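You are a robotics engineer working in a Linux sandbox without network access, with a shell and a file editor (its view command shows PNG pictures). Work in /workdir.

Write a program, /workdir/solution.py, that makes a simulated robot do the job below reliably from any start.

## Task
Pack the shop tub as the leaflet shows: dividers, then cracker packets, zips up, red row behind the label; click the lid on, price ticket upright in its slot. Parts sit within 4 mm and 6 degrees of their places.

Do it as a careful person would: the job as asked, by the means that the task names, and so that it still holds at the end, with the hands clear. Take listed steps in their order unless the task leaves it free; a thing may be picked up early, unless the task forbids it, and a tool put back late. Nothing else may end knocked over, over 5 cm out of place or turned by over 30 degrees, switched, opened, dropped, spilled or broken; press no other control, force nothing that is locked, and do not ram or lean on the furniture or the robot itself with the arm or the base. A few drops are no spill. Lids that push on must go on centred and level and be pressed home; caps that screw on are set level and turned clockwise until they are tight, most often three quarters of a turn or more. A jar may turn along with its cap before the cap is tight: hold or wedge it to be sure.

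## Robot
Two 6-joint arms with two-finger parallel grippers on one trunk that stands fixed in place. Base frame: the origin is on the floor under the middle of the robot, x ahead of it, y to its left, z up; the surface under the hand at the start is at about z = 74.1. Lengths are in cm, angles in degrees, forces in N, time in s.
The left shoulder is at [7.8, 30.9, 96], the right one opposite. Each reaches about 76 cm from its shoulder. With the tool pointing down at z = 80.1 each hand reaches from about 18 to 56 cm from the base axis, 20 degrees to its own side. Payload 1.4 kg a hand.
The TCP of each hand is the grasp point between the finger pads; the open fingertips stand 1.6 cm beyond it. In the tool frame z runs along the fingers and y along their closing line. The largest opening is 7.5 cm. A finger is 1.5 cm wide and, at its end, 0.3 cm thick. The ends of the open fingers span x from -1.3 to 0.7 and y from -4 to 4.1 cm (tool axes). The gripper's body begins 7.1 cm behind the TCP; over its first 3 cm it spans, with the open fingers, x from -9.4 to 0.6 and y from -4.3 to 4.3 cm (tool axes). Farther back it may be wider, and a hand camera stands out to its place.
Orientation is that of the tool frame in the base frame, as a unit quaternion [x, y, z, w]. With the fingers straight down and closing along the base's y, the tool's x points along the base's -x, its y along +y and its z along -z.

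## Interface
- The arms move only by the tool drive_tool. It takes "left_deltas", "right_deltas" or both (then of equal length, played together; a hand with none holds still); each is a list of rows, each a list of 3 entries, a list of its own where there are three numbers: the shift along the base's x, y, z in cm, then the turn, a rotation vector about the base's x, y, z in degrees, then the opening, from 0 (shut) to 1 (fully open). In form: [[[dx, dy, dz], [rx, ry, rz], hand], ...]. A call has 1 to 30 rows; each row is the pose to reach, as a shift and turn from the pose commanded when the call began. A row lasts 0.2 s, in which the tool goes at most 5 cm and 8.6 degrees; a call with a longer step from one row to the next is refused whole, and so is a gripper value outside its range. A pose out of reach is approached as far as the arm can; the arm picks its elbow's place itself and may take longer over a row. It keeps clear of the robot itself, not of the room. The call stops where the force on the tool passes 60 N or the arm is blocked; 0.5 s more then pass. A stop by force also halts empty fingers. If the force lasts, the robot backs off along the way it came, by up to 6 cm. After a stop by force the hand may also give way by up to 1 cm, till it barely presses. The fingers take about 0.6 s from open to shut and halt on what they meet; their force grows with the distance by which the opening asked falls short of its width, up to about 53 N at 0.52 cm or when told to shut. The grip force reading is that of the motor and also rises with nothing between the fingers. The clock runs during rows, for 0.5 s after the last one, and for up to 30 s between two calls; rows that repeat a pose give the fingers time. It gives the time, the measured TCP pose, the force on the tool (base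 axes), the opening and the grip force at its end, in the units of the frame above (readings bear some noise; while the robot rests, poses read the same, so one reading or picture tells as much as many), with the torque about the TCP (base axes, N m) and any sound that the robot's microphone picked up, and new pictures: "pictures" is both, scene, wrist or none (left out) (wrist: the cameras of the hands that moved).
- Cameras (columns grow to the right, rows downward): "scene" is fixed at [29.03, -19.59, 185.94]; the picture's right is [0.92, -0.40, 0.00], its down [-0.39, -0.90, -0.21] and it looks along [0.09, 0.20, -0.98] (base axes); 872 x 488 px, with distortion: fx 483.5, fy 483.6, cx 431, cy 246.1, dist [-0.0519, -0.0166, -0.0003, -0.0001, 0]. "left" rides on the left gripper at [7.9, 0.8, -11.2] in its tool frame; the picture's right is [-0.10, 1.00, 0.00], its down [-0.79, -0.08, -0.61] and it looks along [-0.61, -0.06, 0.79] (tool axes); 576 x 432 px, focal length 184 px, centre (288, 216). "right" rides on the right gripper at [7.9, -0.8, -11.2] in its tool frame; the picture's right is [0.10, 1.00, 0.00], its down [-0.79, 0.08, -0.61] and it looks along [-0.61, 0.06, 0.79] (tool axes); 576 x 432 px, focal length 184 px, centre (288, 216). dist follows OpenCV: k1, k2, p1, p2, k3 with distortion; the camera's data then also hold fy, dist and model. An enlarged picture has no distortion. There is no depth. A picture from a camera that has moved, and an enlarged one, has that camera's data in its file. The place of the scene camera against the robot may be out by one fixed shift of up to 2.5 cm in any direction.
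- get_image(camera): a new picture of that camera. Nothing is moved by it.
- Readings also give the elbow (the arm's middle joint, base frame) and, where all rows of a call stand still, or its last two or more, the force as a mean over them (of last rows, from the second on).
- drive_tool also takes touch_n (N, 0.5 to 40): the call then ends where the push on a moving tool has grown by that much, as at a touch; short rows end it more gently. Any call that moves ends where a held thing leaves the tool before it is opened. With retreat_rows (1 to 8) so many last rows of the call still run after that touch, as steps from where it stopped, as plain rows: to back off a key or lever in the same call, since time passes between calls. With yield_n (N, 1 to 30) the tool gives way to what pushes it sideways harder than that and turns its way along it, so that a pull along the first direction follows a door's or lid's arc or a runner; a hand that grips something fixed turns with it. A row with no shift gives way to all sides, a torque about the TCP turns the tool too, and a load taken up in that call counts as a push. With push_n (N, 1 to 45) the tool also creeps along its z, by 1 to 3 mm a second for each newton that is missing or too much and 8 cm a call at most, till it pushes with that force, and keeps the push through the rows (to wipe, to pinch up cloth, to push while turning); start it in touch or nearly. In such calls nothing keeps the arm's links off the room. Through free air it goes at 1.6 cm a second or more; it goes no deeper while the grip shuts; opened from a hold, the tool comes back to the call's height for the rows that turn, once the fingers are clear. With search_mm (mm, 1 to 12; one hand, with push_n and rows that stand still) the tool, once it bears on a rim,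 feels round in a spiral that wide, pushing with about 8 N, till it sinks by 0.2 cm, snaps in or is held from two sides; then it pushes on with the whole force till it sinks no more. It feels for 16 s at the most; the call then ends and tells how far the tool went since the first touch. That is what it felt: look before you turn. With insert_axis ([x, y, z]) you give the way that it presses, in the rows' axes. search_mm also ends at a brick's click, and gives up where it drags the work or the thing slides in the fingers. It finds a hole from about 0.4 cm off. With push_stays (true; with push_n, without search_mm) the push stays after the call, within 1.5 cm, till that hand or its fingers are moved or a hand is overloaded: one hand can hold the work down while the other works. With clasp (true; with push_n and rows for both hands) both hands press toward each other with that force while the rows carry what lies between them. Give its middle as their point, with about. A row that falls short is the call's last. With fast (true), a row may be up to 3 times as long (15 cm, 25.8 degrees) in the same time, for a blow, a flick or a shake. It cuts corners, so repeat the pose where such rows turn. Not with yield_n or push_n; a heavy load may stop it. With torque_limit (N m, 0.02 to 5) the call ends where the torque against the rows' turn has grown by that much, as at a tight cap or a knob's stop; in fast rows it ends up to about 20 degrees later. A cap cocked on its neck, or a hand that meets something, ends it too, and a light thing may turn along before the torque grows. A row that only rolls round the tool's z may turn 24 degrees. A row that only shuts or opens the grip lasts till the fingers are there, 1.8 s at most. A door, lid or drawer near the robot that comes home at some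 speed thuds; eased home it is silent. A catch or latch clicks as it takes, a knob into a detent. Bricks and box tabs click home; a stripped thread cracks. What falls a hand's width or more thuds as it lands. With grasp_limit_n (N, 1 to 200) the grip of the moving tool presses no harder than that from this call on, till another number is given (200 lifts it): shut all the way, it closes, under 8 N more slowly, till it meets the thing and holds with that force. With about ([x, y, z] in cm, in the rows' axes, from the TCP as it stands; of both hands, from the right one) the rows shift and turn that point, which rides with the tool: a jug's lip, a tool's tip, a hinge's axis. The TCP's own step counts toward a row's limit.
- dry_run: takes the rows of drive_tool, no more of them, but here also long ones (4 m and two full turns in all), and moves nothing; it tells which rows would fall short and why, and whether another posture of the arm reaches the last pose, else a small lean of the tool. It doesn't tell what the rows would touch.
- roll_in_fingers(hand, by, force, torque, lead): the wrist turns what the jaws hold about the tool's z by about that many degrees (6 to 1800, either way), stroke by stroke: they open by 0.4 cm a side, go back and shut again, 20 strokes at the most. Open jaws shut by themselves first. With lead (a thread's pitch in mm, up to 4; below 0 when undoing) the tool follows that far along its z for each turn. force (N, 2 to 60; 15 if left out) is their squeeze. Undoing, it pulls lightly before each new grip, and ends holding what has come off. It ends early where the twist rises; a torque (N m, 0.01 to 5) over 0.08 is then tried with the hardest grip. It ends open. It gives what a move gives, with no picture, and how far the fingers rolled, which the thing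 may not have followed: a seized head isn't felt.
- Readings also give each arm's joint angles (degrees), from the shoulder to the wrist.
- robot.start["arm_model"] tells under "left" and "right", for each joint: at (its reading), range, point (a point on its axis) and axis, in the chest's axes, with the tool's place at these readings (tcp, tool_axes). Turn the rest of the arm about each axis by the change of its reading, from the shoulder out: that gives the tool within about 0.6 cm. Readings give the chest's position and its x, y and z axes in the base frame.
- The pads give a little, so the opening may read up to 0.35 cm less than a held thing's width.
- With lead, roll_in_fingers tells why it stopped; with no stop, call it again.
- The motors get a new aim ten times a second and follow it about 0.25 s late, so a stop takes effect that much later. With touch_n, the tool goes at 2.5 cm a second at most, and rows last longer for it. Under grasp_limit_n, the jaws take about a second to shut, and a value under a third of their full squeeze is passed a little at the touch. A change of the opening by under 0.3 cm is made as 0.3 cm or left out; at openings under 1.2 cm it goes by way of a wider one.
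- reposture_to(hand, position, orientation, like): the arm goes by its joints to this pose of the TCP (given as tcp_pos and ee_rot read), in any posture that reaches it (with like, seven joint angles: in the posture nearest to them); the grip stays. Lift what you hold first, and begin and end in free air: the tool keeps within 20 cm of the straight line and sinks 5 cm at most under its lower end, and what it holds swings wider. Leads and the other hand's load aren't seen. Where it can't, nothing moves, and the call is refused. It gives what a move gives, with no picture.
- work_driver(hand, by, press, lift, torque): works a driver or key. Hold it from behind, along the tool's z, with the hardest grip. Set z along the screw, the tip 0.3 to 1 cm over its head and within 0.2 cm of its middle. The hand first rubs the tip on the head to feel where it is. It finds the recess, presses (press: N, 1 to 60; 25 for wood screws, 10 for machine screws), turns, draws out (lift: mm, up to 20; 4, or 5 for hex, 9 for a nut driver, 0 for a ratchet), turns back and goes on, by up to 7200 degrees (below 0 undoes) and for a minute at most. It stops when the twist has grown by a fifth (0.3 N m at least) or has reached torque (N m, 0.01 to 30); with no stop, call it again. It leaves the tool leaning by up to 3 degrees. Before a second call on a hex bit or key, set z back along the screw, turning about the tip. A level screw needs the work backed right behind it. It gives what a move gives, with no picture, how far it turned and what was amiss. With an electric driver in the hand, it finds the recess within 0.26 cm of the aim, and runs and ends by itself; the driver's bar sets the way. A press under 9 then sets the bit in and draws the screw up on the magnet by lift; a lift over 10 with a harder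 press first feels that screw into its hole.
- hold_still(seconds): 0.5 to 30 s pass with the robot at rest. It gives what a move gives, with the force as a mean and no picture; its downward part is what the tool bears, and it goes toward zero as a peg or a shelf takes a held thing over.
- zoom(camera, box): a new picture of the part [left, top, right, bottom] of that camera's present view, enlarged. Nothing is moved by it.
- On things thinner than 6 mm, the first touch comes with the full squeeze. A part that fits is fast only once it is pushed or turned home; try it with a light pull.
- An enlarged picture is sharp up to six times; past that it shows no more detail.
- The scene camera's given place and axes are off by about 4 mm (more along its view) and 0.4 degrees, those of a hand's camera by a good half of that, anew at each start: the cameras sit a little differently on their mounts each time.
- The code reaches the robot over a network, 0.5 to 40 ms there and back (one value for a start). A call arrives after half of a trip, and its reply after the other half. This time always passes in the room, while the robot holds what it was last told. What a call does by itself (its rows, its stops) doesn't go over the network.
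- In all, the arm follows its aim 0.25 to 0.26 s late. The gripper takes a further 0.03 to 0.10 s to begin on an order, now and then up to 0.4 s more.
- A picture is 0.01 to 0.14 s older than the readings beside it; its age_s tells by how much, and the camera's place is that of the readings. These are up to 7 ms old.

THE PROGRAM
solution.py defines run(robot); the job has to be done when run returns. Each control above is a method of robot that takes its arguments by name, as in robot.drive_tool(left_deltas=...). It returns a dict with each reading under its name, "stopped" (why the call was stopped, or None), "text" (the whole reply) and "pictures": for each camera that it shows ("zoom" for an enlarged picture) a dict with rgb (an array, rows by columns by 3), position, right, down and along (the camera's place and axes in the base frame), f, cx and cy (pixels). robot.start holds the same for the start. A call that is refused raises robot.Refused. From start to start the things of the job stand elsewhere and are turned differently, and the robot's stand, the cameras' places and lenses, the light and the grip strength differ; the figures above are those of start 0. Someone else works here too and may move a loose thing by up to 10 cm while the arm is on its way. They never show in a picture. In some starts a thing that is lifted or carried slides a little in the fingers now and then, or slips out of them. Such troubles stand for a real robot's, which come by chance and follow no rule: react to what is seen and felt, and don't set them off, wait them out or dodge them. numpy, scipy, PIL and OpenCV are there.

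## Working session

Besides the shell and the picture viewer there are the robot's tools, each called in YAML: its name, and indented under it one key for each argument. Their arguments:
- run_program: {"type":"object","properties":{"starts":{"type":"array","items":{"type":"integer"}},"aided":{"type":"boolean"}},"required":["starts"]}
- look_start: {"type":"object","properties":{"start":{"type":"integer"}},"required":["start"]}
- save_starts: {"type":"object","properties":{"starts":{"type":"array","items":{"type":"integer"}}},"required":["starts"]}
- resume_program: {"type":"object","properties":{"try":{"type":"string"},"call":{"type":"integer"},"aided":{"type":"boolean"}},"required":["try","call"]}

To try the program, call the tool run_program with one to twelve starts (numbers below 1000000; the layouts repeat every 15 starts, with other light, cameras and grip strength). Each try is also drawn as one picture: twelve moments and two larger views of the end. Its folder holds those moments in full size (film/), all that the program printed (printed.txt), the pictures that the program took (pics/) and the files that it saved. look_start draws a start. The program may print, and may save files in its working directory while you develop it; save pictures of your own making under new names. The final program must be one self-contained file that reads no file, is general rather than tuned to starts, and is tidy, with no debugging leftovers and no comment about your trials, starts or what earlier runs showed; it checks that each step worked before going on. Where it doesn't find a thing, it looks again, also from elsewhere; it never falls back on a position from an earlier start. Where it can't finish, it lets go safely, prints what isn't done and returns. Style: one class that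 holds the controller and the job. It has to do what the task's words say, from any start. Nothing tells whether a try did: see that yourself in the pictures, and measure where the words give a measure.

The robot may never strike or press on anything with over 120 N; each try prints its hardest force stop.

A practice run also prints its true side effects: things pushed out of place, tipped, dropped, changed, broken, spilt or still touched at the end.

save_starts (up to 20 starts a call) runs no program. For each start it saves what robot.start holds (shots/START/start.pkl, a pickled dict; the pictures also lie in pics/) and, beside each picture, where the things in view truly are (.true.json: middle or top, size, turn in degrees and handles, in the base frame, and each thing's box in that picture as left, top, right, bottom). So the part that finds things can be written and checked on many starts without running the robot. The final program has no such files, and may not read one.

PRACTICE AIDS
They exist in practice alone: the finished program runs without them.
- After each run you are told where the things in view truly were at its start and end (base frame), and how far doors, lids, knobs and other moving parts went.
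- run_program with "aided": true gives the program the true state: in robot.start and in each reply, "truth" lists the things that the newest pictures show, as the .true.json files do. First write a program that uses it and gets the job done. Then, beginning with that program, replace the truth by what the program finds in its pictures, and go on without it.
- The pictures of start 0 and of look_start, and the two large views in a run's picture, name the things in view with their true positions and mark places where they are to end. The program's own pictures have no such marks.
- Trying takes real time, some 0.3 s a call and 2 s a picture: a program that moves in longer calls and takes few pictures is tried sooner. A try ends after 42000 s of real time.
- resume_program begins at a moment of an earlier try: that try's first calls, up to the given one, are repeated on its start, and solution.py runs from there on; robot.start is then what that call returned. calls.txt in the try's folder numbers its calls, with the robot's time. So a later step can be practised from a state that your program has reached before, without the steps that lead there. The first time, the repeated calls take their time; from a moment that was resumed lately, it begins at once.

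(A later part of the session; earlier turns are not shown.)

```bash
cd /workdir && sed -n 1,400p src/e_job.py
```

```text
    # ------------------------------------------------------------ survey

    def prepare_job(self):
        def upright(length, width, height):
            return -length, length, -width, width, 0, height

        def plate(name, make, length, height):
            return self.new_thing(name, make(), upright(length, PLATE.half, height), enough=.5, arm=self.left,
                                  shapes=(make(), make(False)), wrinkled=False, post=SIDE_POST,
                                  bite=-.3, opening=2.1, release=1.2, squeeze=200, rolls=9)

        self.tub = self.new_thing('tub', tub_model(), upright(TUB.length, TUB.width, TUB.height), enough=.55)
        self.rack = self.new_thing('rack', rack_model(), (-RACK.length, RACK.length, -8.4, 5.9, 0, RACK.height),
                                   [(0, RACK.pitch), (1.5, 0)], enough=.45)
        self.tray = self.new_thing('tray', tray_model(), upright(10.45, 8.85, TRAY.height),
                                   [(0, TRAY.row), (TRAY.pitch, 0)], enough=.42)
        self.lid = self.new_thing('lid', lid_model(), upright(LID.length, LID.width, LID.top), arm=self.left,
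                                  shapes=[lid_model()] * 2, wrinkled=False, post=SIDE_POST,
                                  bite=-.1, opening=3., release=3., squeeze=200, rolls=21)
        self.ticket = plate('ticket', ticket_model, TICKET.width, TICKET.height)
        self.shorts = [plate('short divider', short_model, PLATE.short, PLATE.height) for _ in range(2)]
        self.longs = [plate('long divider', long_model, PLATE.long, PLATE.height) for _ in range(3)]
        pillow = packet_model()
        self.packets = [self.new_thing('packet', pillow, upright(PACKET.width, PACKET.half, PACKET.height), enough=.4,
                                       arm=self.right, shapes=[pillow] * 2, wrinkled=True, post=FRONT_POST,
                                       bite=1., opening=2.4, release=1., squeeze=12, rolls=6) for _ in range(12)]
        for slot, part in enumerate([self.ticket, *self.shorts, *self.longs], -3):
            part.home = self.rack, shift(0, slot * RACK.pitch, RACK.foot)
            self.assume(part, *part.home, sigmas(.05, .3))
        for k, part in enumerate(self.packets):
            part.home = self.tray, shift((k % 3 - 1) * TRAY.pitch, (k // 3 - 1.5) * TRAY.row, TRAY.foot)
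            part.settled = False
            self.assume(part, *part.home, sigmas(.1, 1.))
        for thing in (self.tub, self.rack, self.tray, self.lid):
            self.assume_standing(thing, shift(-100, 0))
            thing.origin = None
        self.site = None

    def other(self, arm):
        return self.left if arm is self.right else self.right

    def parts_of(self, stand):
        return [part for part in self.things if part.parent is stand]

    def near(self, thing, pose, length, angle):
        return (np.abs(untwist(inverse(pose) @ self.pose(thing))) < sigmas(length, angle)).all()

    def park(self, arm, post=SIDE_POST):
        """Takes a hand out of the other's way, to where its camera overlooks the packing place."""
        x, y, z, yaw, pitch = post
        pose = shift(x, y * arm.side, z) @ tool(yaw * arm.side, pitch)
        if np.linalg.norm(self.pose(arm)[:3, 3] - pose[:3, 3]) > 3:
            self.travel(arm, pose, None if self.carried(arm) else 1.2)

    def discover(self, arm, thing, middle, extent, yaws=np.arange(-145, -34, 6.)):
        """Finds a thing somewhere round middle, from one lookout after another."""
        for aside, yaw, pitch, distance in ((0, 0, 20, 42), (8, 20, 25, 38), (-8, -20, 25, 38), (0, 0, 40, 42)):
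            point = np.array([middle[0] - 3, middle[1] + aside, ORIGIN[2]])
            poses = (self.vantage(arm, point, self.bearing(arm, point) / 2 + yaw, pitch + more, 0, distance + more / 2)
                     for more in range(0, 31, 5))
            pose = next((pose for pose in poses if self.height(pose) > 17 and self.reaches(arm, pose)), None)
            if pose is not None:
                self.travel(arm, pose, None if self.carried(arm) else OPEN)
                if self.find(arm, thing, middle, extent, yaws):
                    return
        raise Setback('the %s was not found' % thing.name)

    def overlook(self, arm, pose, yaw, pitch, roll, distance):
        """Takes a camera over a place, from the side that yaw gives, leaning as the reach asks."""
        point = apply(pose, (0, -1, 3))
        bearing = self.bearing(arm, point)
        poses = (self.vantage(arm, point, bearing + yaw, pitch + more * np.cos(yaw * DEG),
                              roll - more * np.sin(yaw * DEG), distance + more / 4) for more in range(0, 31, 5))
        pose = next((pose for pose in poses if self.height(pose) > 15 and self.reaches(arm, pose)), None)
        if pose is not None:
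            self.travel(arm, pose, OPEN)
        return pose is not None

    def calibrate(self, arm, thing):
        """Looks at a thing from several sides, which brings out the arm's hidden errors."""
        for side in ((0, 25, 0, 30), (60, 10, -15, 27), (0, 15, 15, 28), (-65, 10, 20, 28), (-20, 35, -15, 36)):
            if self.overlook(arm, self.pose(thing), *side):
                self.locate(arm, thing)

    def sample_tints(self, view):
        """The colour that shines through each packet's shoulder, and on how many px it shows."""
        u, w = np.mgrid[-1.6:1.7:.15, 5.4:7.3:.15].reshape(2, -1)
        picture, samples = np.log(cv2.GaussianBlur(view.rgb, (0, 0), 1.5) + 5), np.zeros((12, 3))
        for sample, packet in zip(samples, self.packets):
            pose = inverse(self.eye(view.arm)) @ self.pose(packet)
            eye = inverse(pose)[:3, 3] - (0, 0, 6.5)
            points = apply(pose, np.c_[u, np.sign(eye[1]) * np.minimum((8.3 - w) / 2.4, .9), w])
            spots = project(view, points)
            clear = ((spots > 2) & (spots < np.array(picture.shape[1::-1]) - 3)).all(1)
            self.cover(view, packet)
            for cover, blocks in view.covers:
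                clear &= ~hidden(apply(inverse(cover), points), inverse(cover)[:3, 3], blocks + (-.2, .2))
            if clear.sum() > 20:
                red, green, blue = picture[tuple(spots[clear].round().astype(int).T[::-1])].T
                facing = max(abs(eye[1]) / np.linalg.norm(eye) - .15, 0)
                sample[:] = np.mean(red - green), np.mean(blue - green), clear.mean() * facing
        return samples

    def sort_packets(self):
        """Tells the packets' colours, three of each, from as many looks as it takes to be sure."""
        arm, tray, names = self.right, self.tray, np.repeat(list(COLOURS), 3)
        wanted = np.array([COLOURS[name] for name in names])
        wanted -= wanted.mean(0)
        looks, doubt = [], 1.
        for yaw, pitch, distance in ((0, 25, 34), (-20, 15, 32), (20, 35, 36), (25, 15, 30), (-25, 30, 34)):
            facing = heading(self.pose(tray)) + 90 - self.bearing(arm, self.pose(tray)[:3, 3])
            if self.overlook(arm, self.pose(tray), facing + yaw, pitch, 0, distance):
                self.locate(arm, tray)
                shoulders = [apply(self.pose(packet), (0, 0, 7)) for packet in self.packets]
                looks.append(self.sample_tints(self.photograph(arm, shoulders, 3.)))
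            if len(looks) < 3:
                continue
            samples, weights, tints = np.array(looks)[..., :2], np.array(looks)[..., 2:] + 1e-6, np.zeros((12, 2))
            for _ in range(8):
                casts = ((samples - tints) * weights).sum(1, keepdims=True) / weights.sum(1, keepdims=True)
                tints = ((samples - casts) * weights).sum(0) / weights.sum(0)
            tints = (tints - tints.mean(0)) * wanted.std() / tints.std(0).mean()
            costs = np.square(tints[:, None] - wanted).sum(2)
            rows, chosen = linear_sum_assignment(costs)
            doubt = costs[rows, chosen].sum() / np.square(wanted).sum()
            for packet, name in zip(self.packets, names[chosen]):
                packet.name = name + ' packet'
            if (names[costs.argmin(1)] == names[chosen]).all() and weights.sum(0).min() > .2:
                break
        if doubt > .4:
            raise Setback('the packets\' colours could not be told')

    def survey(self):
        for arm in self.arms:
            self.park(arm)
        self.discover(self.right, self.tray, (50, -27), (14, 22))
        self.calibrate(self.right, self.tray)
        self.sort_packets()
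        self.park(self.right)
        self.discover(self.left, self.rack, (50, 32), (16, 24))
        self.calibrate(self.left, self.rack)
        self.discover(self.left, self.lid, (70, 35), (17, 21))
        self.discover(self.left, self.tub, (55, 0), (12, 20))
        self.seek(self.right, self.tub)

    def seek(self, arm, thing):
        """Searches for a thing round its last known place, first without moving."""
        pose = self.pose(thing)
        around = pose[:2, 3], (12, 12), heading(pose) + SWING
        if not self.find(arm, thing, *around):
            self.park(self.other(arm))
            self.discover(arm, thing, *around)

    def locate(self, arm, thing, *beside):
        """Looks at a standing thing again, and at those beside; searches for it if it is no longer where it was."""
        view = self.photograph(arm, self.extent(thing, *beside))
        if not self.track(view, thing):
            return self.seek(arm, thing)
        for other in beside:
            self.track(view, other)

    # ------------------------------------------------------------ shifting things on the table

    def approach(self, arm, stand, choose, rise, opening):
        """Hovers over the grasp that choose() gives in the frame of stand, until a look confirms it."""
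        for _ in range(5):
            grasp = choose()
            if grasp is None:
                raise OutOfReach('the %s is out of reach' % stand.name)
            before = self.pose(stand) @ grasp
            self.travel(arm, self.above(arm, before, rise), opening)
            hover = self.pose(arm)
            self.locate(arm, stand)
            moved = untwist(inverse(before) @ self.pose(stand) @ grasp) / sigmas(1, 6)
            stayed = np.linalg.norm(self.pose(arm)[:3, 3] - hover[:3, 3]) < 1.5
            if np.linalg.norm(moved) < 1 and stayed and self.reaches(arm, self.pose(stand) @ grasp):
                return grasp
        raise Setback('the %s does not stay in its place' % stand.name)

    def descend(self, arm, target, touch=12):
        """Comes down on a pose from straight above; returns by how much it was stopped short."""
        over = shift(z=2.5) @ target
        self.glide(arm, over if self.reaches(arm, over) else self.above(arm, target, 2.5))
        self.glide(arm, target, touch_n=touch)
        if self.pose(arm)[2, 3] < target[2, 3] - .15:
            self.glide(arm, target)
        return self.pose(arm)[2, 3] - target[2, 3]

    def berth(self, stand, *poses):
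        """How far a stand would stay from the other things on its way through the poses."""
        points = box_points(stand.hull)
        way = [blend(a, b, part) for a, b in zip(poses, poses[1:]) for part in np.linspace(.15, 1, 7)] or poses
        return self.room(np.vstack([apply(pose, points) for pose in way]), stand, *self.parts_of(stand)).min()

    def detours(self, stand, goal):
        """Poses by way of which a stand may slide to goal, those that keep clear of the other things first."""
        start = self.pose(stand)
        poses = [blend(start, goal, .5), shift(y=goal[1, 3] - start[1, 3]) @ start, shift(goal[0, 3] - start[0, 3]) @ start]
        poses += [shift(x, y) @ blend(start, goal, part) for part in (0, .5) for x in (-3, -7) for y in (0, -3, 3)]
        return sorted(poses, key=lambda pose: -min(self.berth(stand, start, pose, goal), 1.5))

    def first_grip(self, arm, stand, grasps, opening, *poses):
        """The first grasp that the arm reaches with the stand at each pose, clear of the other things."""
        probes = self.probes(arm, opening)
        for grasp in grasps:
            if (all(self.reaches(arm, pose @ grasp, shift(z=1.5) @ pose @ grasp) for pose in poses)
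                    and self.headroom(apply(poses[0] @ grasp, probes), stand) > .15):
                return grasp
        return None

    def slide(self, arm, stand, goal, grasps, opening):
        """Takes a stand by a wall and slides it to goal, round whatever is in the way."""
        self.park(self.other(arm))
        grasp = self.approach(arm, stand, lambda: self.first_grip(arm, stand, grasps, opening, self.pose(stand), goal),
                              max(12 - grasps[0][2, 3], 5), opening)
        start = self.pose(stand)
        stand.origin = start if stand.origin is None else stand.origin
        if self.descend(arm, start @ grasp) > .5:
            self.lift(arm, 3, 7)
            return
        detour = next((pose for pose in self.detours(stand, goal) if self.reaches(arm, pose @ grasp)), start)
        self.set_grip(arm, 0, grasp_limit_n=30)
        with suppress(Slipped):
            self.glide(arm, *(shift(z=.3) @ pose @ grasp for pose in (start, detour, goal)), goal @ grasp, pace=1.)
        self.set_grip(arm, opening)
        self.assume_standing(stand, self.pose(arm) @ inverse(grasp), 1., 6.)
        self.lift(arm, 3, 9)
        self.locate(arm, stand)

    def fetch_tub(self):
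        """Brings the tub to a place where both hands reach all of it."""
        tub = self.tub
        if self.site is None:
            self.site = max((on_table(x, y) @ turn(W, -90) for x in (37, 35.5, 34) for y in (-1, 1, -3)),
                            key=lambda pose: min(self.berth(tub, pose), 3.5))
        for _ in range(4):
            if self.near(tub, self.site, 1.5, 7):
                return
            depth = -.3 if any(part.wrinkled for part in self.parts_of(tub)) else .7
            options = []
            for arm in self.arms:
                grasps = [shift(-arm.side * (TUB.length - .1), v, TUB.height - depth) @ tool(90, pitch)
                          for pitch in range(15, 51, 5) for v in (0, -TUB.row)]
                if self.lid.parent is tub:
                    grasps = [shift(z=LID.seat + LID.top) @ tool(flip, pitch) for pitch in (15, 30) for flip in (0, 180)]
                grasp = self.first_grip(arm, tub, grasps, 2.6, shift(1.) @ self.pose(tub), self.site)
                if grasp is not None and not self.carried(arm):
                    options.append((grasp[2, 2], arm, grasps))
            if not options:
                raise Setback('the tub is out of reach')
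            _, arm, grasps = min(options, key=lambda option: option[0])
            with suppress(OutOfReach):
                self.slide(arm, tub, self.site, grasps, 2.6)
                self.locate(self.other(arm), tub)
        raise Setback('the tub could not be brought to the packing place')

    def slide_tray(self, goal):
        """Slides the tray by the front wall of an empty pocket."""
        pockets = [packet.home[1] for packet in self.packets if packet.parent is not self.tray]
        grasps = [pocket @ shift(u, -1.38, TRAY.height - TRAY.foot - .2) @ tool(flip, pitch)
                  for pocket in pockets for flip, u in ((180, 1.5), (0, -1.5), (0, 0)) for pitch in (15, 25)]
        self.slide(self.right, self.tray, goal, grasps, 1.8)

    def bring_tray(self, packet):
        """Slides the tray as little as it takes to have all its packets within reach, or at least this one."""
        tray, start = self.tray, self.pose(self.tray)
        moves = sorted(product(range(-14, 1, 2), range(-10, 5, 2), (0, -12, 12)),
                       key=lambda move: np.linalg.norm(np.multiply(move, (1, 1.5, .4))))
        goals = [shift(x, y) @ start @ turn(W, angle) for x, y, angle in moves[1:]]
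        for wanted, spare in ((self.parts_of(tray), 2.), ([packet], 1.)):
            for goal in goals:
                if (self.berth(tray, goal) > 1.5 and self.berth(tray, start, self.detours(tray, goal)[0], goal) > 1
                        and all(self.least_roll(part, shift(spare) @ goal @ part.base) <= part.rolls
                                for part in wanted[::-1])):
                    return self.slide_tray(goal)
        raise Setback('the %s cannot be brought within reach' % packet.name)

    def slide_rack(self, goal):
        """Slides the rack by a pair of bars from which the divider is gone."""
        grasps = [shift(0, v, RACK.height + .8) @ tool(flip, pitch, out * roll) for roll in (0, 5, 10, 15)
                  for v in (2 * RACK.pitch, 0) for pitch in (15, 25) for flip, out in ((0, 1), (180, -1))]
        self.slide(self.left, self.rack, goal, grasps, 2.1)

    def drag(self, arm, spot, way):
        """Presses the fingertip down from a spot and draws it along; returns the shift that it made."""
        self.glide(arm, spot @ shift(z=-1.5), spot, pace=.8)
        self.press(arm, 3)
        start = self.pose(arm)
        self.glide(arm, shift(*way) @ start, pace=.6, wait=1, push_n=3, insert_axis=[0, 0, -1])
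        end = self.pose(arm)
        self.glide(arm, end @ shift(z=-1), pace=.6)
        walled_in = self.room(end[None, :3, 3])[0] < -1
        self.lift(arm, *(10, 11) if walled_in else (2, 7))
        return shift(*(end - start)[:2, 3])

    def drag_lid(self, way, spots, opening, tilts):
        """Draws the lid over the table, with the lower fingertip pressed down from one of the spots."""
        arm, lid = self.left, self.lid
        grasps = [shift(*spot) @ tool(flip, pitch, out * tilt) @ shift(0, -out * opening / 2, -TIP) for tilt in tilts
                  for spot in spots for pitch in (15, 25, 5, 35) for flip, out in ((0, 1), (180, -1))]

        def choose():
            return self.first_grip(arm, lid, grasps, opening, self.pose(lid), shift(*way) @ self.pose(lid))

        grasp = self.approach(arm, lid, choose, 4., opening)
        self.assume_standing(lid, self.drag(arm, self.pose(lid) @ grasp, way) @ self.pose(lid), 1.2, 7.)
        self.locate(arm, lid)

    def bring_lid(self):
        """Draws the lid in until its ridge can be taken, and the rack too where that is in the way."""
        lid, arm = self.lid, self.left
        behind_ridge = 10, [(0, 1.5, LID.top + .5)], 0., range(10, 46, 5)
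        in_slot = 6, [(u, .35, LID.top + .5) for u in (0, -2, 2)], 1.55, (54, 58, 62)
        hooks = behind_ridge, in_slot, (6, [(0, -4.5, LID.height + .7)], 0., (45, 50, 55, 60))
        for _ in range(10):
            pose = self.pose(lid)
            inward = -self.outward(arm, pose)
            ways = np.arange(0, 26.)
            rolls = [self.least_roll(lid, shift(*way * inward) @ pose) for way in ways]
            free = next((way - 1 for way in ways[1:] if self.berth(lid, shift(*way * inward) @ pose) < 1.2), ways[-1])
            enough, easy = (next((way for way, roll in zip(ways, rolls) if roll <= most), ways[-1])
                            for most in (lid.rolls - 3, 6))
            if rolls[0] <= 9 or (rolls[0] <= lid.rolls and free < 3):
                return
            if free < enough:
                self.slide_rack(shift(*min(easy - free + 1, 12) * inward) @ self.pose(self.rack))
                continue
            for most, *hook in hooks:
                with suppress(OutOfReach):
                    self.drag_lid(min(easy, free, most) * inward, *hook)
                    break
        raise Setback('the lid could not be drawn within reach')

    # ------------------------------------------------------------ taking and setting parts

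    def grasps(self, part, pose):
        """The reachable grasps on the top of a part at this pose, those with the least roll first."""
        arm, top = part.arm, shift(z=part.hull[2, 1] + part.bite)
        for roll in range(0, part.rolls + 1, 3):
            for flip in (0, 180)[::arm.side]:
                outward = np.sign((pose @ tool(flip))[:3, 1] @ self.outward(arm, pose))
                for pitch in (15, 20, 25, 10):
                    grasp = top @ tool(flip, pitch, outward * roll)
                    if (self.reaches(arm, pose @ grasp, shift(z=2) @ pose @ grasp)
                            and self.raised(arm, pose @ grasp, 7) is not None):
                        yield roll, grasp, top @ tool(flip, pitch)

    def least_roll(self, part, pose):
        return next(self.grasps(part, pose), (90,))[0]

    def facing(self, arm, place, grasp):
        """The way round, of the two that look alike, in which an arm can hold a part at a place in the tub's frame."""
        pose = self.pose(self.tub) @ place
        return next((half for half in (np.eye(4), turn(W, 180)) if self.reaches(arm, pose @ half @ grasp)), None)

    def seize(self, arm, part, grasp, squeeze, widths=(EMPTY, OPEN)):
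        """Shuts the fingers on a part; opens them again unless they halt within the widths."""
        opening = arm.width
        self.set_grip(arm, 0, grasp_limit_n=squeeze)
        if not widths[0] < arm.width < widths[1]:
            self.set_grip(arm, opening)
            return False
        part.grasp, part.settled = grasp, False
        self.assume(part, arm, inverse(grasp), np.zeros(6))
        self.loosen(part, sigmas((.3, .05, .25), (4, 4, 1) if part.fallen else (.7, 1.2, .7)), grasp)
        return True

    def take(self, part, hover):
        """Takes a standing part by its top, in a way that lets the arm bring it to hover in the tub's frame."""
        arm, stand = part.arm, part.parent or part

        def choose():
            for _, grasp, held in self.grasps(part, self.pose(part)):
                if self.facing(arm, shift(0, .7) @ hover, held) is not None:
                    part.grasp = held
                    return inverse(self.pose(stand)) @ self.pose(part) @ grasp
            return None

        self.park(self.other(arm), part.post)
        for _ in range(2):
            grasp = self.approach(arm, stand, choose, 5., 1.5 if stand is self.tub else part.opening)
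            part.source = self.pose(part)
            taken = self.descend(arm, self.pose(stand) @ grasp) < .45 and self.seize(arm, part, part.grasp, part.squeeze)
            self.lift(arm, *(10, 11) if stand is self.tub else (3, 7))
            if taken:
                return
        raise Slipped('the %s is not where it stood' % part.name)

    def miss(self, part, goal):
        """How far a part is from goal in the tub's frame: at its foot, or at its middle once it is let go."""
        middle = shift(z=part.hull[2, 1] / 2 * (not self.is_arm(part.parent)))
        return np.abs(untwist(inverse(self.pose(self.tub) @ goal @ middle) @ self.pose(part) @ middle))

    def inspect(self, arm, part):
        """Looks at the tub and at a part that the arm is setting into it, with both cameras."""
        for eye in (self.other(arm), arm):
            view = self.photograph(eye, self.extent(self.tub, part), 1.)
            self.track(view, self.tub)
            if not part.wrinkled or self.height(self.pose(part)) > TUB.height - 1:
```

```bash
cd /workdir && sed -n 400,773p src/e_job.py; cat src/z_end.py
```

```text
            if not part.wrinkled or self.height(self.pose(part)) > TUB.height - 1:
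                self.track(view, part)

    def bring(self, part, goal, **options):
        return self.glide(part.parent, self.pose(self.tub) @ goal @ inverse(self.in_hand(part)), **options)

    def carry(self, part, hover):
        """Carries a held part to hover in the tub's frame; returns the way round that it faces."""
        arm, tub = part.parent, self.tub
        for _ in range(4):
            self.park(self.other(arm), part.post)
            before, half = self.pose(tub), self.facing(arm, hover, inverse(self.in_hand(part)))
            if half is not None:
                self.travel(arm, before @ hover @ half @ inverse(self.in_hand(part)))
            self.locate(self.other(arm), tub, part)
            if half is not None and np.linalg.norm((self.pose(tub) - before)[:2, 3]) < 1.5:
                return half
            self.fetch_tub()
        raise Setback('the %s could not be brought over the tub' % part.name)

    def lower(self, part, place, stages, slack):
        """Lowers a held part, setting it straight at each (rise, tolerance); tells whether it got to its place."""
        for rise, tolerance in stages:
            for _ in range(4):
                self.bring(part, shift(z=rise) @ place, touch_n=8)
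                self.inspect(part.parent, part)
                miss = self.miss(part, shift(z=rise) @ place)
                if (miss < tolerance).all() or miss[2] > .7:
                    break
            if part.parent.width < EMPTY:
                raise Slipped('the %s is not in the hand' % part.name)
            if miss[2] > .7:
                return False
        self.bring(part, place, touch_n=8, pace=.4)
        return (self.miss(part, place) < slack).all()

    def let_go(self, part, place):
        arm = part.parent
        self.relax(arm)
        self.set_grip(arm, part.release)
        self.assume(part, self.tub, place, sigmas((.15, .1, .3), (1.5, 2, 1)))
        self.lift(arm, 5, 8)
        self.inspect(arm, part)

    def insert(self, part, place, stages, slack, fasten=lambda arm: True):
        """Sets a part into its place in the tub's frame; where it is stopped, it tries a little aside."""
        hover = shift(z=stages[0][0] + .5) @ place
        for _ in range(8):
            try:
                if part.fallen and self.recover(part, place, hover, slack):
                    return
                if not self.is_arm(part.parent):
                    self.take(part, hover)
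                goal = place @ self.carry(part, hover)
                aside = turn(W, 137.5 * part.stops)[:3, 0] * np.sqrt(part.stops / 3) * stages[1][1][:3]
                if self.lower(part, goal @ shift(*aside), stages, slack) and fasten(part.parent):
                    self.let_go(part, goal)
                    if (self.miss(part, goal) < slack).all():
                        return
                else:
                    self.relax(part.parent)
                    self.bring(part, shift(z=stages[0][0]) @ goal)
                    self.jolt(part)
                    part.stops, part.post = part.stops + 1, FRONT_POST if part.post == SIDE_POST else SIDE_POST
            except Slipped:
                self.lose(part)
        raise Setback('the %s does not go into its place' % part.name)

    # ------------------------------------------------------------ parts that have fallen

    def lose(self, part):
        part.fallen, part.shape, part.source = True, part.shapes[1], self.pose(part)
        self.assume_standing(part, shift(-100, 0))

    def look_round(self, arm, part, middle, extent, distance):
        """Pairs of pictures of a place from all sides, each with its camera's pose and what may hide the part."""
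        place, views = shift(middle[0], middle[1] + 1, middle[2] - 3), []
        corners = middle + box_points([(-extent, extent), (-extent, extent), (-3, 3)])
        corners = corners[np.hypot(*(corners - middle).T[:2]) < 1.1 * extent]
        self.park(self.other(arm))
        for yaw, pitch, roll in ((65, 10, -20), (20, -12, 0), (0, 22, 0), (-75, 0, 12)):
            if not self.overlook(arm, place, yaw, pitch, roll, distance):
                continue
            for aside in (0, 3.5):
                self.glide(arm, shift(*-aside * self.outward(arm, self.pose(arm))) @ self.pose(arm), pace=1.2)
                view = self.photograph(arm, corners)
                for stand in (self.tray, self.rack, self.tub):
                    self.track(view, stand)
                self.cover(view, part)
                view.eye = self.eye(arm)
                views.append(view)
        return views

    def hunt(self, part):
        """Searches for a part round where it was last known, then farther off; a closer look settles each find."""
        last = apply(part.source, part.hull.mean(1))
        for x, y in ((0, 0), (12, 0), (-6, 14), (-6, -14), (14, 20), (14, -20)):
            middle, merit = np.array([last[0] + x, last[1] + y, ORIGIN[2] + 3]), 1.
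            for extent, distance in ((15, 34), (part.hull[:, 1].max() - .5, 27)):
                if merit > .55:
                    self.assume_standing(part, shift(-100, 0))
                    arm = part.arm if abs(middle[1]) < 10 else self.left if middle[1] > 0 else self.right
                    found = self.make_out(self.look_round(arm, part, middle, extent, distance), part, middle, extent)
                    middle, merit = apply(found.pose, part.hull.mean(1)), found.merit
            if merit > .85:
                part.source = found.pose
                return self.assume(part, None, inverse(on_table()) @ found.pose, sigmas(.12, 1.2))
        raise Setback('the %s has fallen and was not found' % part.name)

    def top_grasps(self, part):
        return [shift(z=part.hull[2, 1] + part.bite) @ tool(flip, pitch) for pitch in (15, 25, 5) for flip in (0, 180)]

    def holds(self, part):
        """The ways to take a part that lies anyhow: by its top, by its faces at another side, or by two sides."""
        length, half, height = part.hull[:, 1]
        for pitch, flip, roll in product((15, 25, 5, -8), (0, 180), (0, -10, 10, -20, 20)):
            top = shift(z=height + part.bite)
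            yield Record(grasp=top @ tool(flip, pitch, roll), held=top @ tool(flip, pitch), opening=part.opening - .4,
                         widths=(EMPTY, 2 if part is self.lid else .8), squeeze=part.squeeze, top=True, flat=False,
                         cost=abs(roll) / 25 + abs(pitch - 15) / 60)
        if part is self.lid:
            return
        spots = [(u, w, np.sign(u) * 90) for u in (-length, length) for w in (.27 * height, .5 * height)]
        spots += [(u, 0, 180) for u in ((0, 1.5 - length, length - 1.5) if length > 4 else (0,))]
        for (u, w, angle), flip, pitch in product(spots, (0, 180), range(-45, 46, 15)):
            grasp = shift(u, 0, w) @ turn(V, angle) @ shift(z=-.3) @ tool(flip, pitch)
            yield Record(grasp=grasp, held=grasp, opening=half + 1.8, widths=(max(half - .1, EMPTY), 2 * half + .4),
                         squeeze=part.squeeze, top=False, flat=False, cost=1 + abs(pitch) / 90)
        if length > 4:
            yaw, width, spots = 0, height, [(u, 0, height / 2) for u in (-4.4, 4.4)]
        else:
            yaw, width, spots = 90, 2 * length, [(0, 0, height * share) for share in (.42, .25, .58)]
        rolls = (0, -12, 12) if part.wrinkled else (0,)
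        for spot, side, flip, pitch, roll in product(spots, (-90, 90), (0, 180), range(-30, 46, 15), rolls):
            face = shift(*spot) @ turn(U, side) @ turn(W, yaw) @ shift(z=-.65 * half)
            grasp = face @ tool(flip, pitch, roll) @ shift(z=-TIP)
            yield Record(grasp=grasp, held=grasp, opening=width + 1., widths=(width - .6, width + .5),
                         squeeze=20 if length > 4 else 8, top=False, flat=not part.wrinkled,
                         cost=1.2 + abs(pitch) / 60 + abs(roll) / 30)

    def takers(self, part, grasp, opening):
        """The grasps on a part's top that keep clear of a hand that holds it elsewhere."""
        giver, taker = apply(grasp, hand_points(opening)), hand_points(part.opening)
        needed = np.where(taker[:, 2] > -2, 1., 2.5)
        return [top for top in self.top_grasps(part) if (cdist(giver, apply(top, taker)) > needed).all()]

    def safest(self, part, holds, suits=lambda arm, hold: True):
        """The arm and the hold that come least near to the other things, and the risk of that."""
        pose, best = self.pose(part), (np.inf, np.inf, None, None)
        for hold, arm in product(sorted(holds, key=lambda hold: hold.cost), self.arms):
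            target = pose @ hold.grasp
            if (hold.cost < best[0] and target[2, 2] < -.55 and self.reaches(arm, target, target @ shift(z=-4))
                    and self.reaches(arm, shift(*self.outward(arm, pose) + 2 * W) @ target) and suits(arm, hold)):
                points = apply(target @ shift(z=-.6), hand_points(hold.opening, .5))
                gaps = np.minimum(self.room(points, part, exact=True), points[:, 2] - ORIGIN[2])
                risk = np.maximum(.3 - gaps, 0).sum()
                if hold.cost + risk < best[0]:
                    best = hold.cost + risk, risk, arm, hold
        return best[1:]

    def nudge(self, part):
        """Draws a fallen part by a fingertip to where the fingers have more room, if there is such a place."""
        pose, way = self.pose(part), ZERO
        points = apply(pose, box_points(part.hull, 1.)) + 3 * W

        def cramp(way):
            far = min(np.hypot(*(points.mean(0) + way - arm.chain.points[0])[:2]) for arm in self.arms) - 45
            return np.square(np.maximum(3 - self.room(points + way, part, exact=True), 0)).mean() + max(far, 0) / 10

        for _ in range(16):
            way = min((way + (x, y, 0) for x, y in product((0, -.5, .5), repeat=2)), key=cramp)
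        spots = (box_points(part.hull * [[1], [0], [1]], 2.) + part.hull.mean(1)) / 2
        tips = [Record(grasp=inverse(pose) @ shift(*spot + (part.hull[1, 1] + .6) * W) @ tool(yaw, pitch) @ shift(z=-TIP),
                       opening=0., cost=np.linalg.norm(spot - points.mean(0) + 3 * W - way / 4) / 2 + pitch / 100)
                for spot in apply(pose, np.unique(spots, axis=0)) for yaw in range(-120, 121, 30) for pitch in (5, 30)]
        risk, arm, tip = self.safest(part, tips)
        if np.linalg.norm(way) < .9 or risk > 1.5:
            return False
        self.close_in(arm, part, tip)
        part.source = self.drag(arm, self.pose(part) @ tip.grasp, way) @ pose
        return True

    def close_in(self, arm, part, hold):
        """Brings a hand to just short of its hold on a fallen part, looking on the way."""
        self.park(self.other(arm))
        self.travel(arm, self.above(arm, self.pose(part) @ hold.grasp @ shift(z=-4), 7), hold.opening)
        for back in (4, 2):
            view = self.photograph(arm, self.extent(part), 5.)
            for thing in (self.tray, self.rack, self.tub, part):
                self.track(view, thing)
            self.glide(arm, self.pose(part) @ hold.grasp @ shift(z=-back), touch_n=10)

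    def pick_up(self, arm, part, hold):
        self.close_in(arm, part, hold)
        self.track(self.photograph(arm, self.extent(part)), part)
        target = self.pose(part) @ hold.grasp
        self.glide(arm, target @ shift(z=-1.2), target, touch_n=8, pace=.4)
        if hold.flat and abs(self.pose(part)[2, 1]) > .99:
            self.press(arm, 2, 4)
        if (inverse(target) @ self.pose(arm))[2, 3] > -.6:
            self.seize(arm, part, hold.held, hold.squeeze, hold.widths)
        self.lift(arm, 10, 11)

    def meeting(self, part, hover):
        """A pose of a held part, and a grasp on its top, at which both arms are most at ease."""
        giver, held = part.parent, inverse(self.in_hand(part))
        taker, options = self.other(giver), []
        grasps = [grasp for grasp in self.takers(part, held, giver.width)
                  if self.facing(taker, shift(0, .7) @ hover, grasp) is not None]

        def ease(arm, pose):
            if apply(pose, (-4.4, 0, -20))[1] * arm.side < 7 or pose[2, 2] > .2:
                return -1
            sets = [self.joints_for(arm, pose @ shift(z=-back)) for back in (0, 8)]
            return min(-1 if joints is None else np.abs(arm.limits.T - joints).min() for joints in sets)

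        for matrix in Rotation.from_quat(np.random.default_rng(0).normal(size=(1500, 4))).as_matrix():
            pose = frame(matrix, (44, 0, ORIGIN[2] + 23)) @ shift(*-part.hull.mean(1))
            giving = ease(giver, pose @ held)
            options += [(min(giving, ease(taker, pose @ grasp)), pose, grasp) for grasp in grasps if giving > 0]
        margin, pose, grasp = max(options, key=lambda option: option[0], default=(0, None, None))
        if margin < 2:
            raise Setback('the %s cannot be passed to the other hand' % part.name)
        return pose, grasp

    def hand_over(self, part, hover):
        """Passes a part to the other hand, which takes it by its top."""
        giver, taker = part.parent, self.other(part.parent)
        for _ in range(4):
            pose, grasp = self.meeting(part, hover)
            self.park(taker)
            self.travel(giver, pose @ inverse(self.in_hand(part)))
            self.travel(taker, self.pose(part) @ grasp @ shift(z=-8), part.opening)
            for back in (5, 2.5, 0):
                for arm in (giver, taker):
                    self.track(self.photograph(arm, self.extent(part)), part)
                self.glide(taker, *(self.pose(part) @ grasp @ shift(z=-depth) for depth in (back + 2, back)), pace=.6)
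            taken = self.seize(taker, part, grasp, part.squeeze, (EMPTY, .8))
            if taken:
                self.set_grip(giver, giver.width + 1.2)
            free = giver if taken else taker
            self.glide(free, self.pose(free) @ shift(z=-7), pace=1.)
            if taken:
                return
            self.jolt(part)
        raise Setback('the %s could not be passed to the other hand' % part.name)

    def recover(self, part, place, hover, slack):
        """Gets a fallen part into a hand by its top; tells whether instead it has fallen into its place."""
        def suits(arm, hold):
            if hold.top:
                return self.facing(arm, shift(0, .7) @ hover, hold.held) is not None
            return self.takers(part, hold.held, hold.opening)

        holds = list(self.holds(part))
        for count in range(7):
            if self.is_arm(part.parent):
                if not np.isclose(part.grasp[2, 3], part.hull[2, 1] + part.bite):
                    self.hand_over(part, hover)
                part.fallen, part.shape = False, part.shapes[0]
                return False
            self.hunt(part)
            for goal in (place, place @ turn(W, 180)):
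                if (self.miss(part, goal) < slack).all() and part is not self.lid:
                    part.fallen, part.shape = False, part.shapes[0]
                    self.assume(part, self.tub, goal, sigmas(.15, 1.5))
                    return True
            risk, arm, hold = self.safest(part, holds, suits)
            if not (risk > 1.5 and count < 4 and self.nudge(part)) and arm is not None:
                hold.cost += .7
                self.pick_up(arm, part, hold)
        raise Setback('the %s has fallen and could not be picked up' % part.name)

    # ------------------------------------------------------------ the job

    def set_divider(self, plate, place):
        stages = [(TUB.height + .5, sigmas((.12, .2, .4), (2, 1.2, 1.5))),
                  (PLATE.height + .7, sigmas((.1, .1, .4), (2, 1, 1.))), (.6, sigmas((.3, .25, .4), (3, 2, 2)))]
        self.insert(plate, place, stages, sigmas((.35, .35, .3), (5, 2.5, 3)))

    def set_packet(self, colour, number, place):
        packet = [packet for packet in self.packets if packet.name.startswith(colour)][number]
        if packet.parent is self.tray and self.least_roll(packet, shift(.5) @ self.pose(packet)) > packet.rolls:
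            self.bring_tray(packet)
        stages = [(TUB.height + .5, sigmas((.2, .2, .5), (2, 2, 3))),
                  (PLATE.height + .7, sigmas((.12, .25, .4), (2, 1.5, 3))), (.8, sigmas((.4, .4, .5), (3, 3, 4)))]
        self.insert(packet, place, stages, sigmas((.4, .4, .4), (5, 5, 6)))

    def click(self, arm):
        """Presses the lid harder and harder until it is heard to snap on."""
        for force in (15, 25, 35, 45, 45):
            if 'snap' not in self.heard:
                self.press(arm, force, 12)
        self.loosen(self.tub, sigmas((.8, .8, 0), (0, 0, 3)))
        return 'snap' in self.heard

    def close_lid(self):
        lid, tub = self.lid, self.tub
        if lid.parent is None and not lid.fallen:
            self.park(self.right)
            self.discover(self.left, lid, self.pose(lid)[:2, 3], (12, 12), heading(self.pose(lid)) + SWING)
            self.bring_lid()
        self.heard = ''
        stages = [(2.5, sigmas((.2, .2, .5), (1.5, 1.5, 1.5))), (.9, sigmas((.1, .1, .25), (.8, .6, .5)))]
        self.insert(lid, shift(z=LID.seat), stages, sigmas((.7, .7, .4), (5, 5, 3)), self.click)
        self.things = [thing for thing in self.things if thing is not lid]
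        tub.shape, tub.hull[2, 1] = placed(lid.shape, shift(z=LID.seat), tub.hull), LID.seat + LID.top
        self.loosen(tub, sigmas((.2, .2, .12), (.1, .1, .5)))

    def set_ticket(self):
        depth = LID.top - LID.floor
        stages = [(depth + 1.2, sigmas((.2, .2, .4), (2, 1.5, 1.5))), (depth + .3, sigmas((.08, .06, .15), (2, 1, .8))),
                  (.4, sigmas((.3, .25, .4), (3, 3, 3)))]
        self.insert(self.ticket, shift(z=LID.seat + LID.floor), stages, sigmas((.35, .35, .35), (5, 4, 4)))

    def put_back(self, stand, move):
        for _ in range(3):
            if stand.origin is None or self.near(stand, stand.origin, 2, 15):
                return
            move(stand.origin)
        raise Setback('the %s is not back in its place' % stand.name)

    def steps(self):
        floor = shift(z=TUB.floor)
        yield 'finding the things', self.survey
        yield 'fetching the tub', self.fetch_tub
        for plate, u in zip(self.shorts, (TUB.groove, -TUB.groove)):
            yield 'short divider', partial(self.set_divider, plate, floor @ shift(u) @ turn(W, 90))
        for plate, v in zip(self.longs, (TUB.row, 0, -TUB.row)):
            yield 'long divider', partial(self.set_divider, plate, floor @ shift(0, v))
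        for row, colour in enumerate(COLOURS):
            for number in range(3):
                place = floor @ shift((1 - number) * TUB.cell, (row - 1.5) * TUB.row)
                yield colour + ' packet', partial(self.set_packet, colour, number, place)
        yield 'tray back in its place', partial(self.put_back, self.tray, self.slide_tray)
        yield 'lid', self.close_lid
        yield 'ticket', self.set_ticket
        yield 'rack back in its place', partial(self.put_back, self.rack, self.slide_rack)
        for arm in self.arms:
            yield arm.name + ' hand clear', partial(self.park, arm)

    def attempt(self, step):
        """Does a step, afresh after a setback; returns the last setback if it never worked."""
        for _ in range(3):
            try:
                return step()
            except (Setback, self.robot.Refused) as trouble:
                setback = trouble
        return setback

    def give_up(self):
        """Sets down what the hands hold where it was taken, and takes them clear."""
        for arm in self.arms:
            part = self.carried(arm)
            with suppress(Setback, self.robot.Refused):
                self.lift(arm, 5, 10)
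                if part is not None:
                    target = part.source @ inverse(self.in_hand(part))
                    self.travel(arm, self.above(arm, target, 6))
                    self.descend(arm, target, 6)
                    self.set_grip(arm, part.opening)
                    self.things = [thing for thing in self.things if thing is not part]
                    self.lift(arm, 3, 8)
                self.park(arm)

    def work(self):
        steps = list(self.steps())
        for count, (_, step) in enumerate(steps):
            setback = self.attempt(step)
            if setback is not None:
                self.give_up()
                print('Stopped: %s. Not done: %s.' % (setback, ', '.join(name for name, _ in steps[count:])))
                return
        print('The tub is packed, its lid is on and the ticket stands in its slot.')


class Setback(Exception):
    """A step that did not work out."""


class OutOfReach(Setback):
    """A thing stands where the hand cannot take it."""


class Slipped(Setback):
    """A thing has left the fingers."""


def run(robot):
    Packer(robot).work()
```

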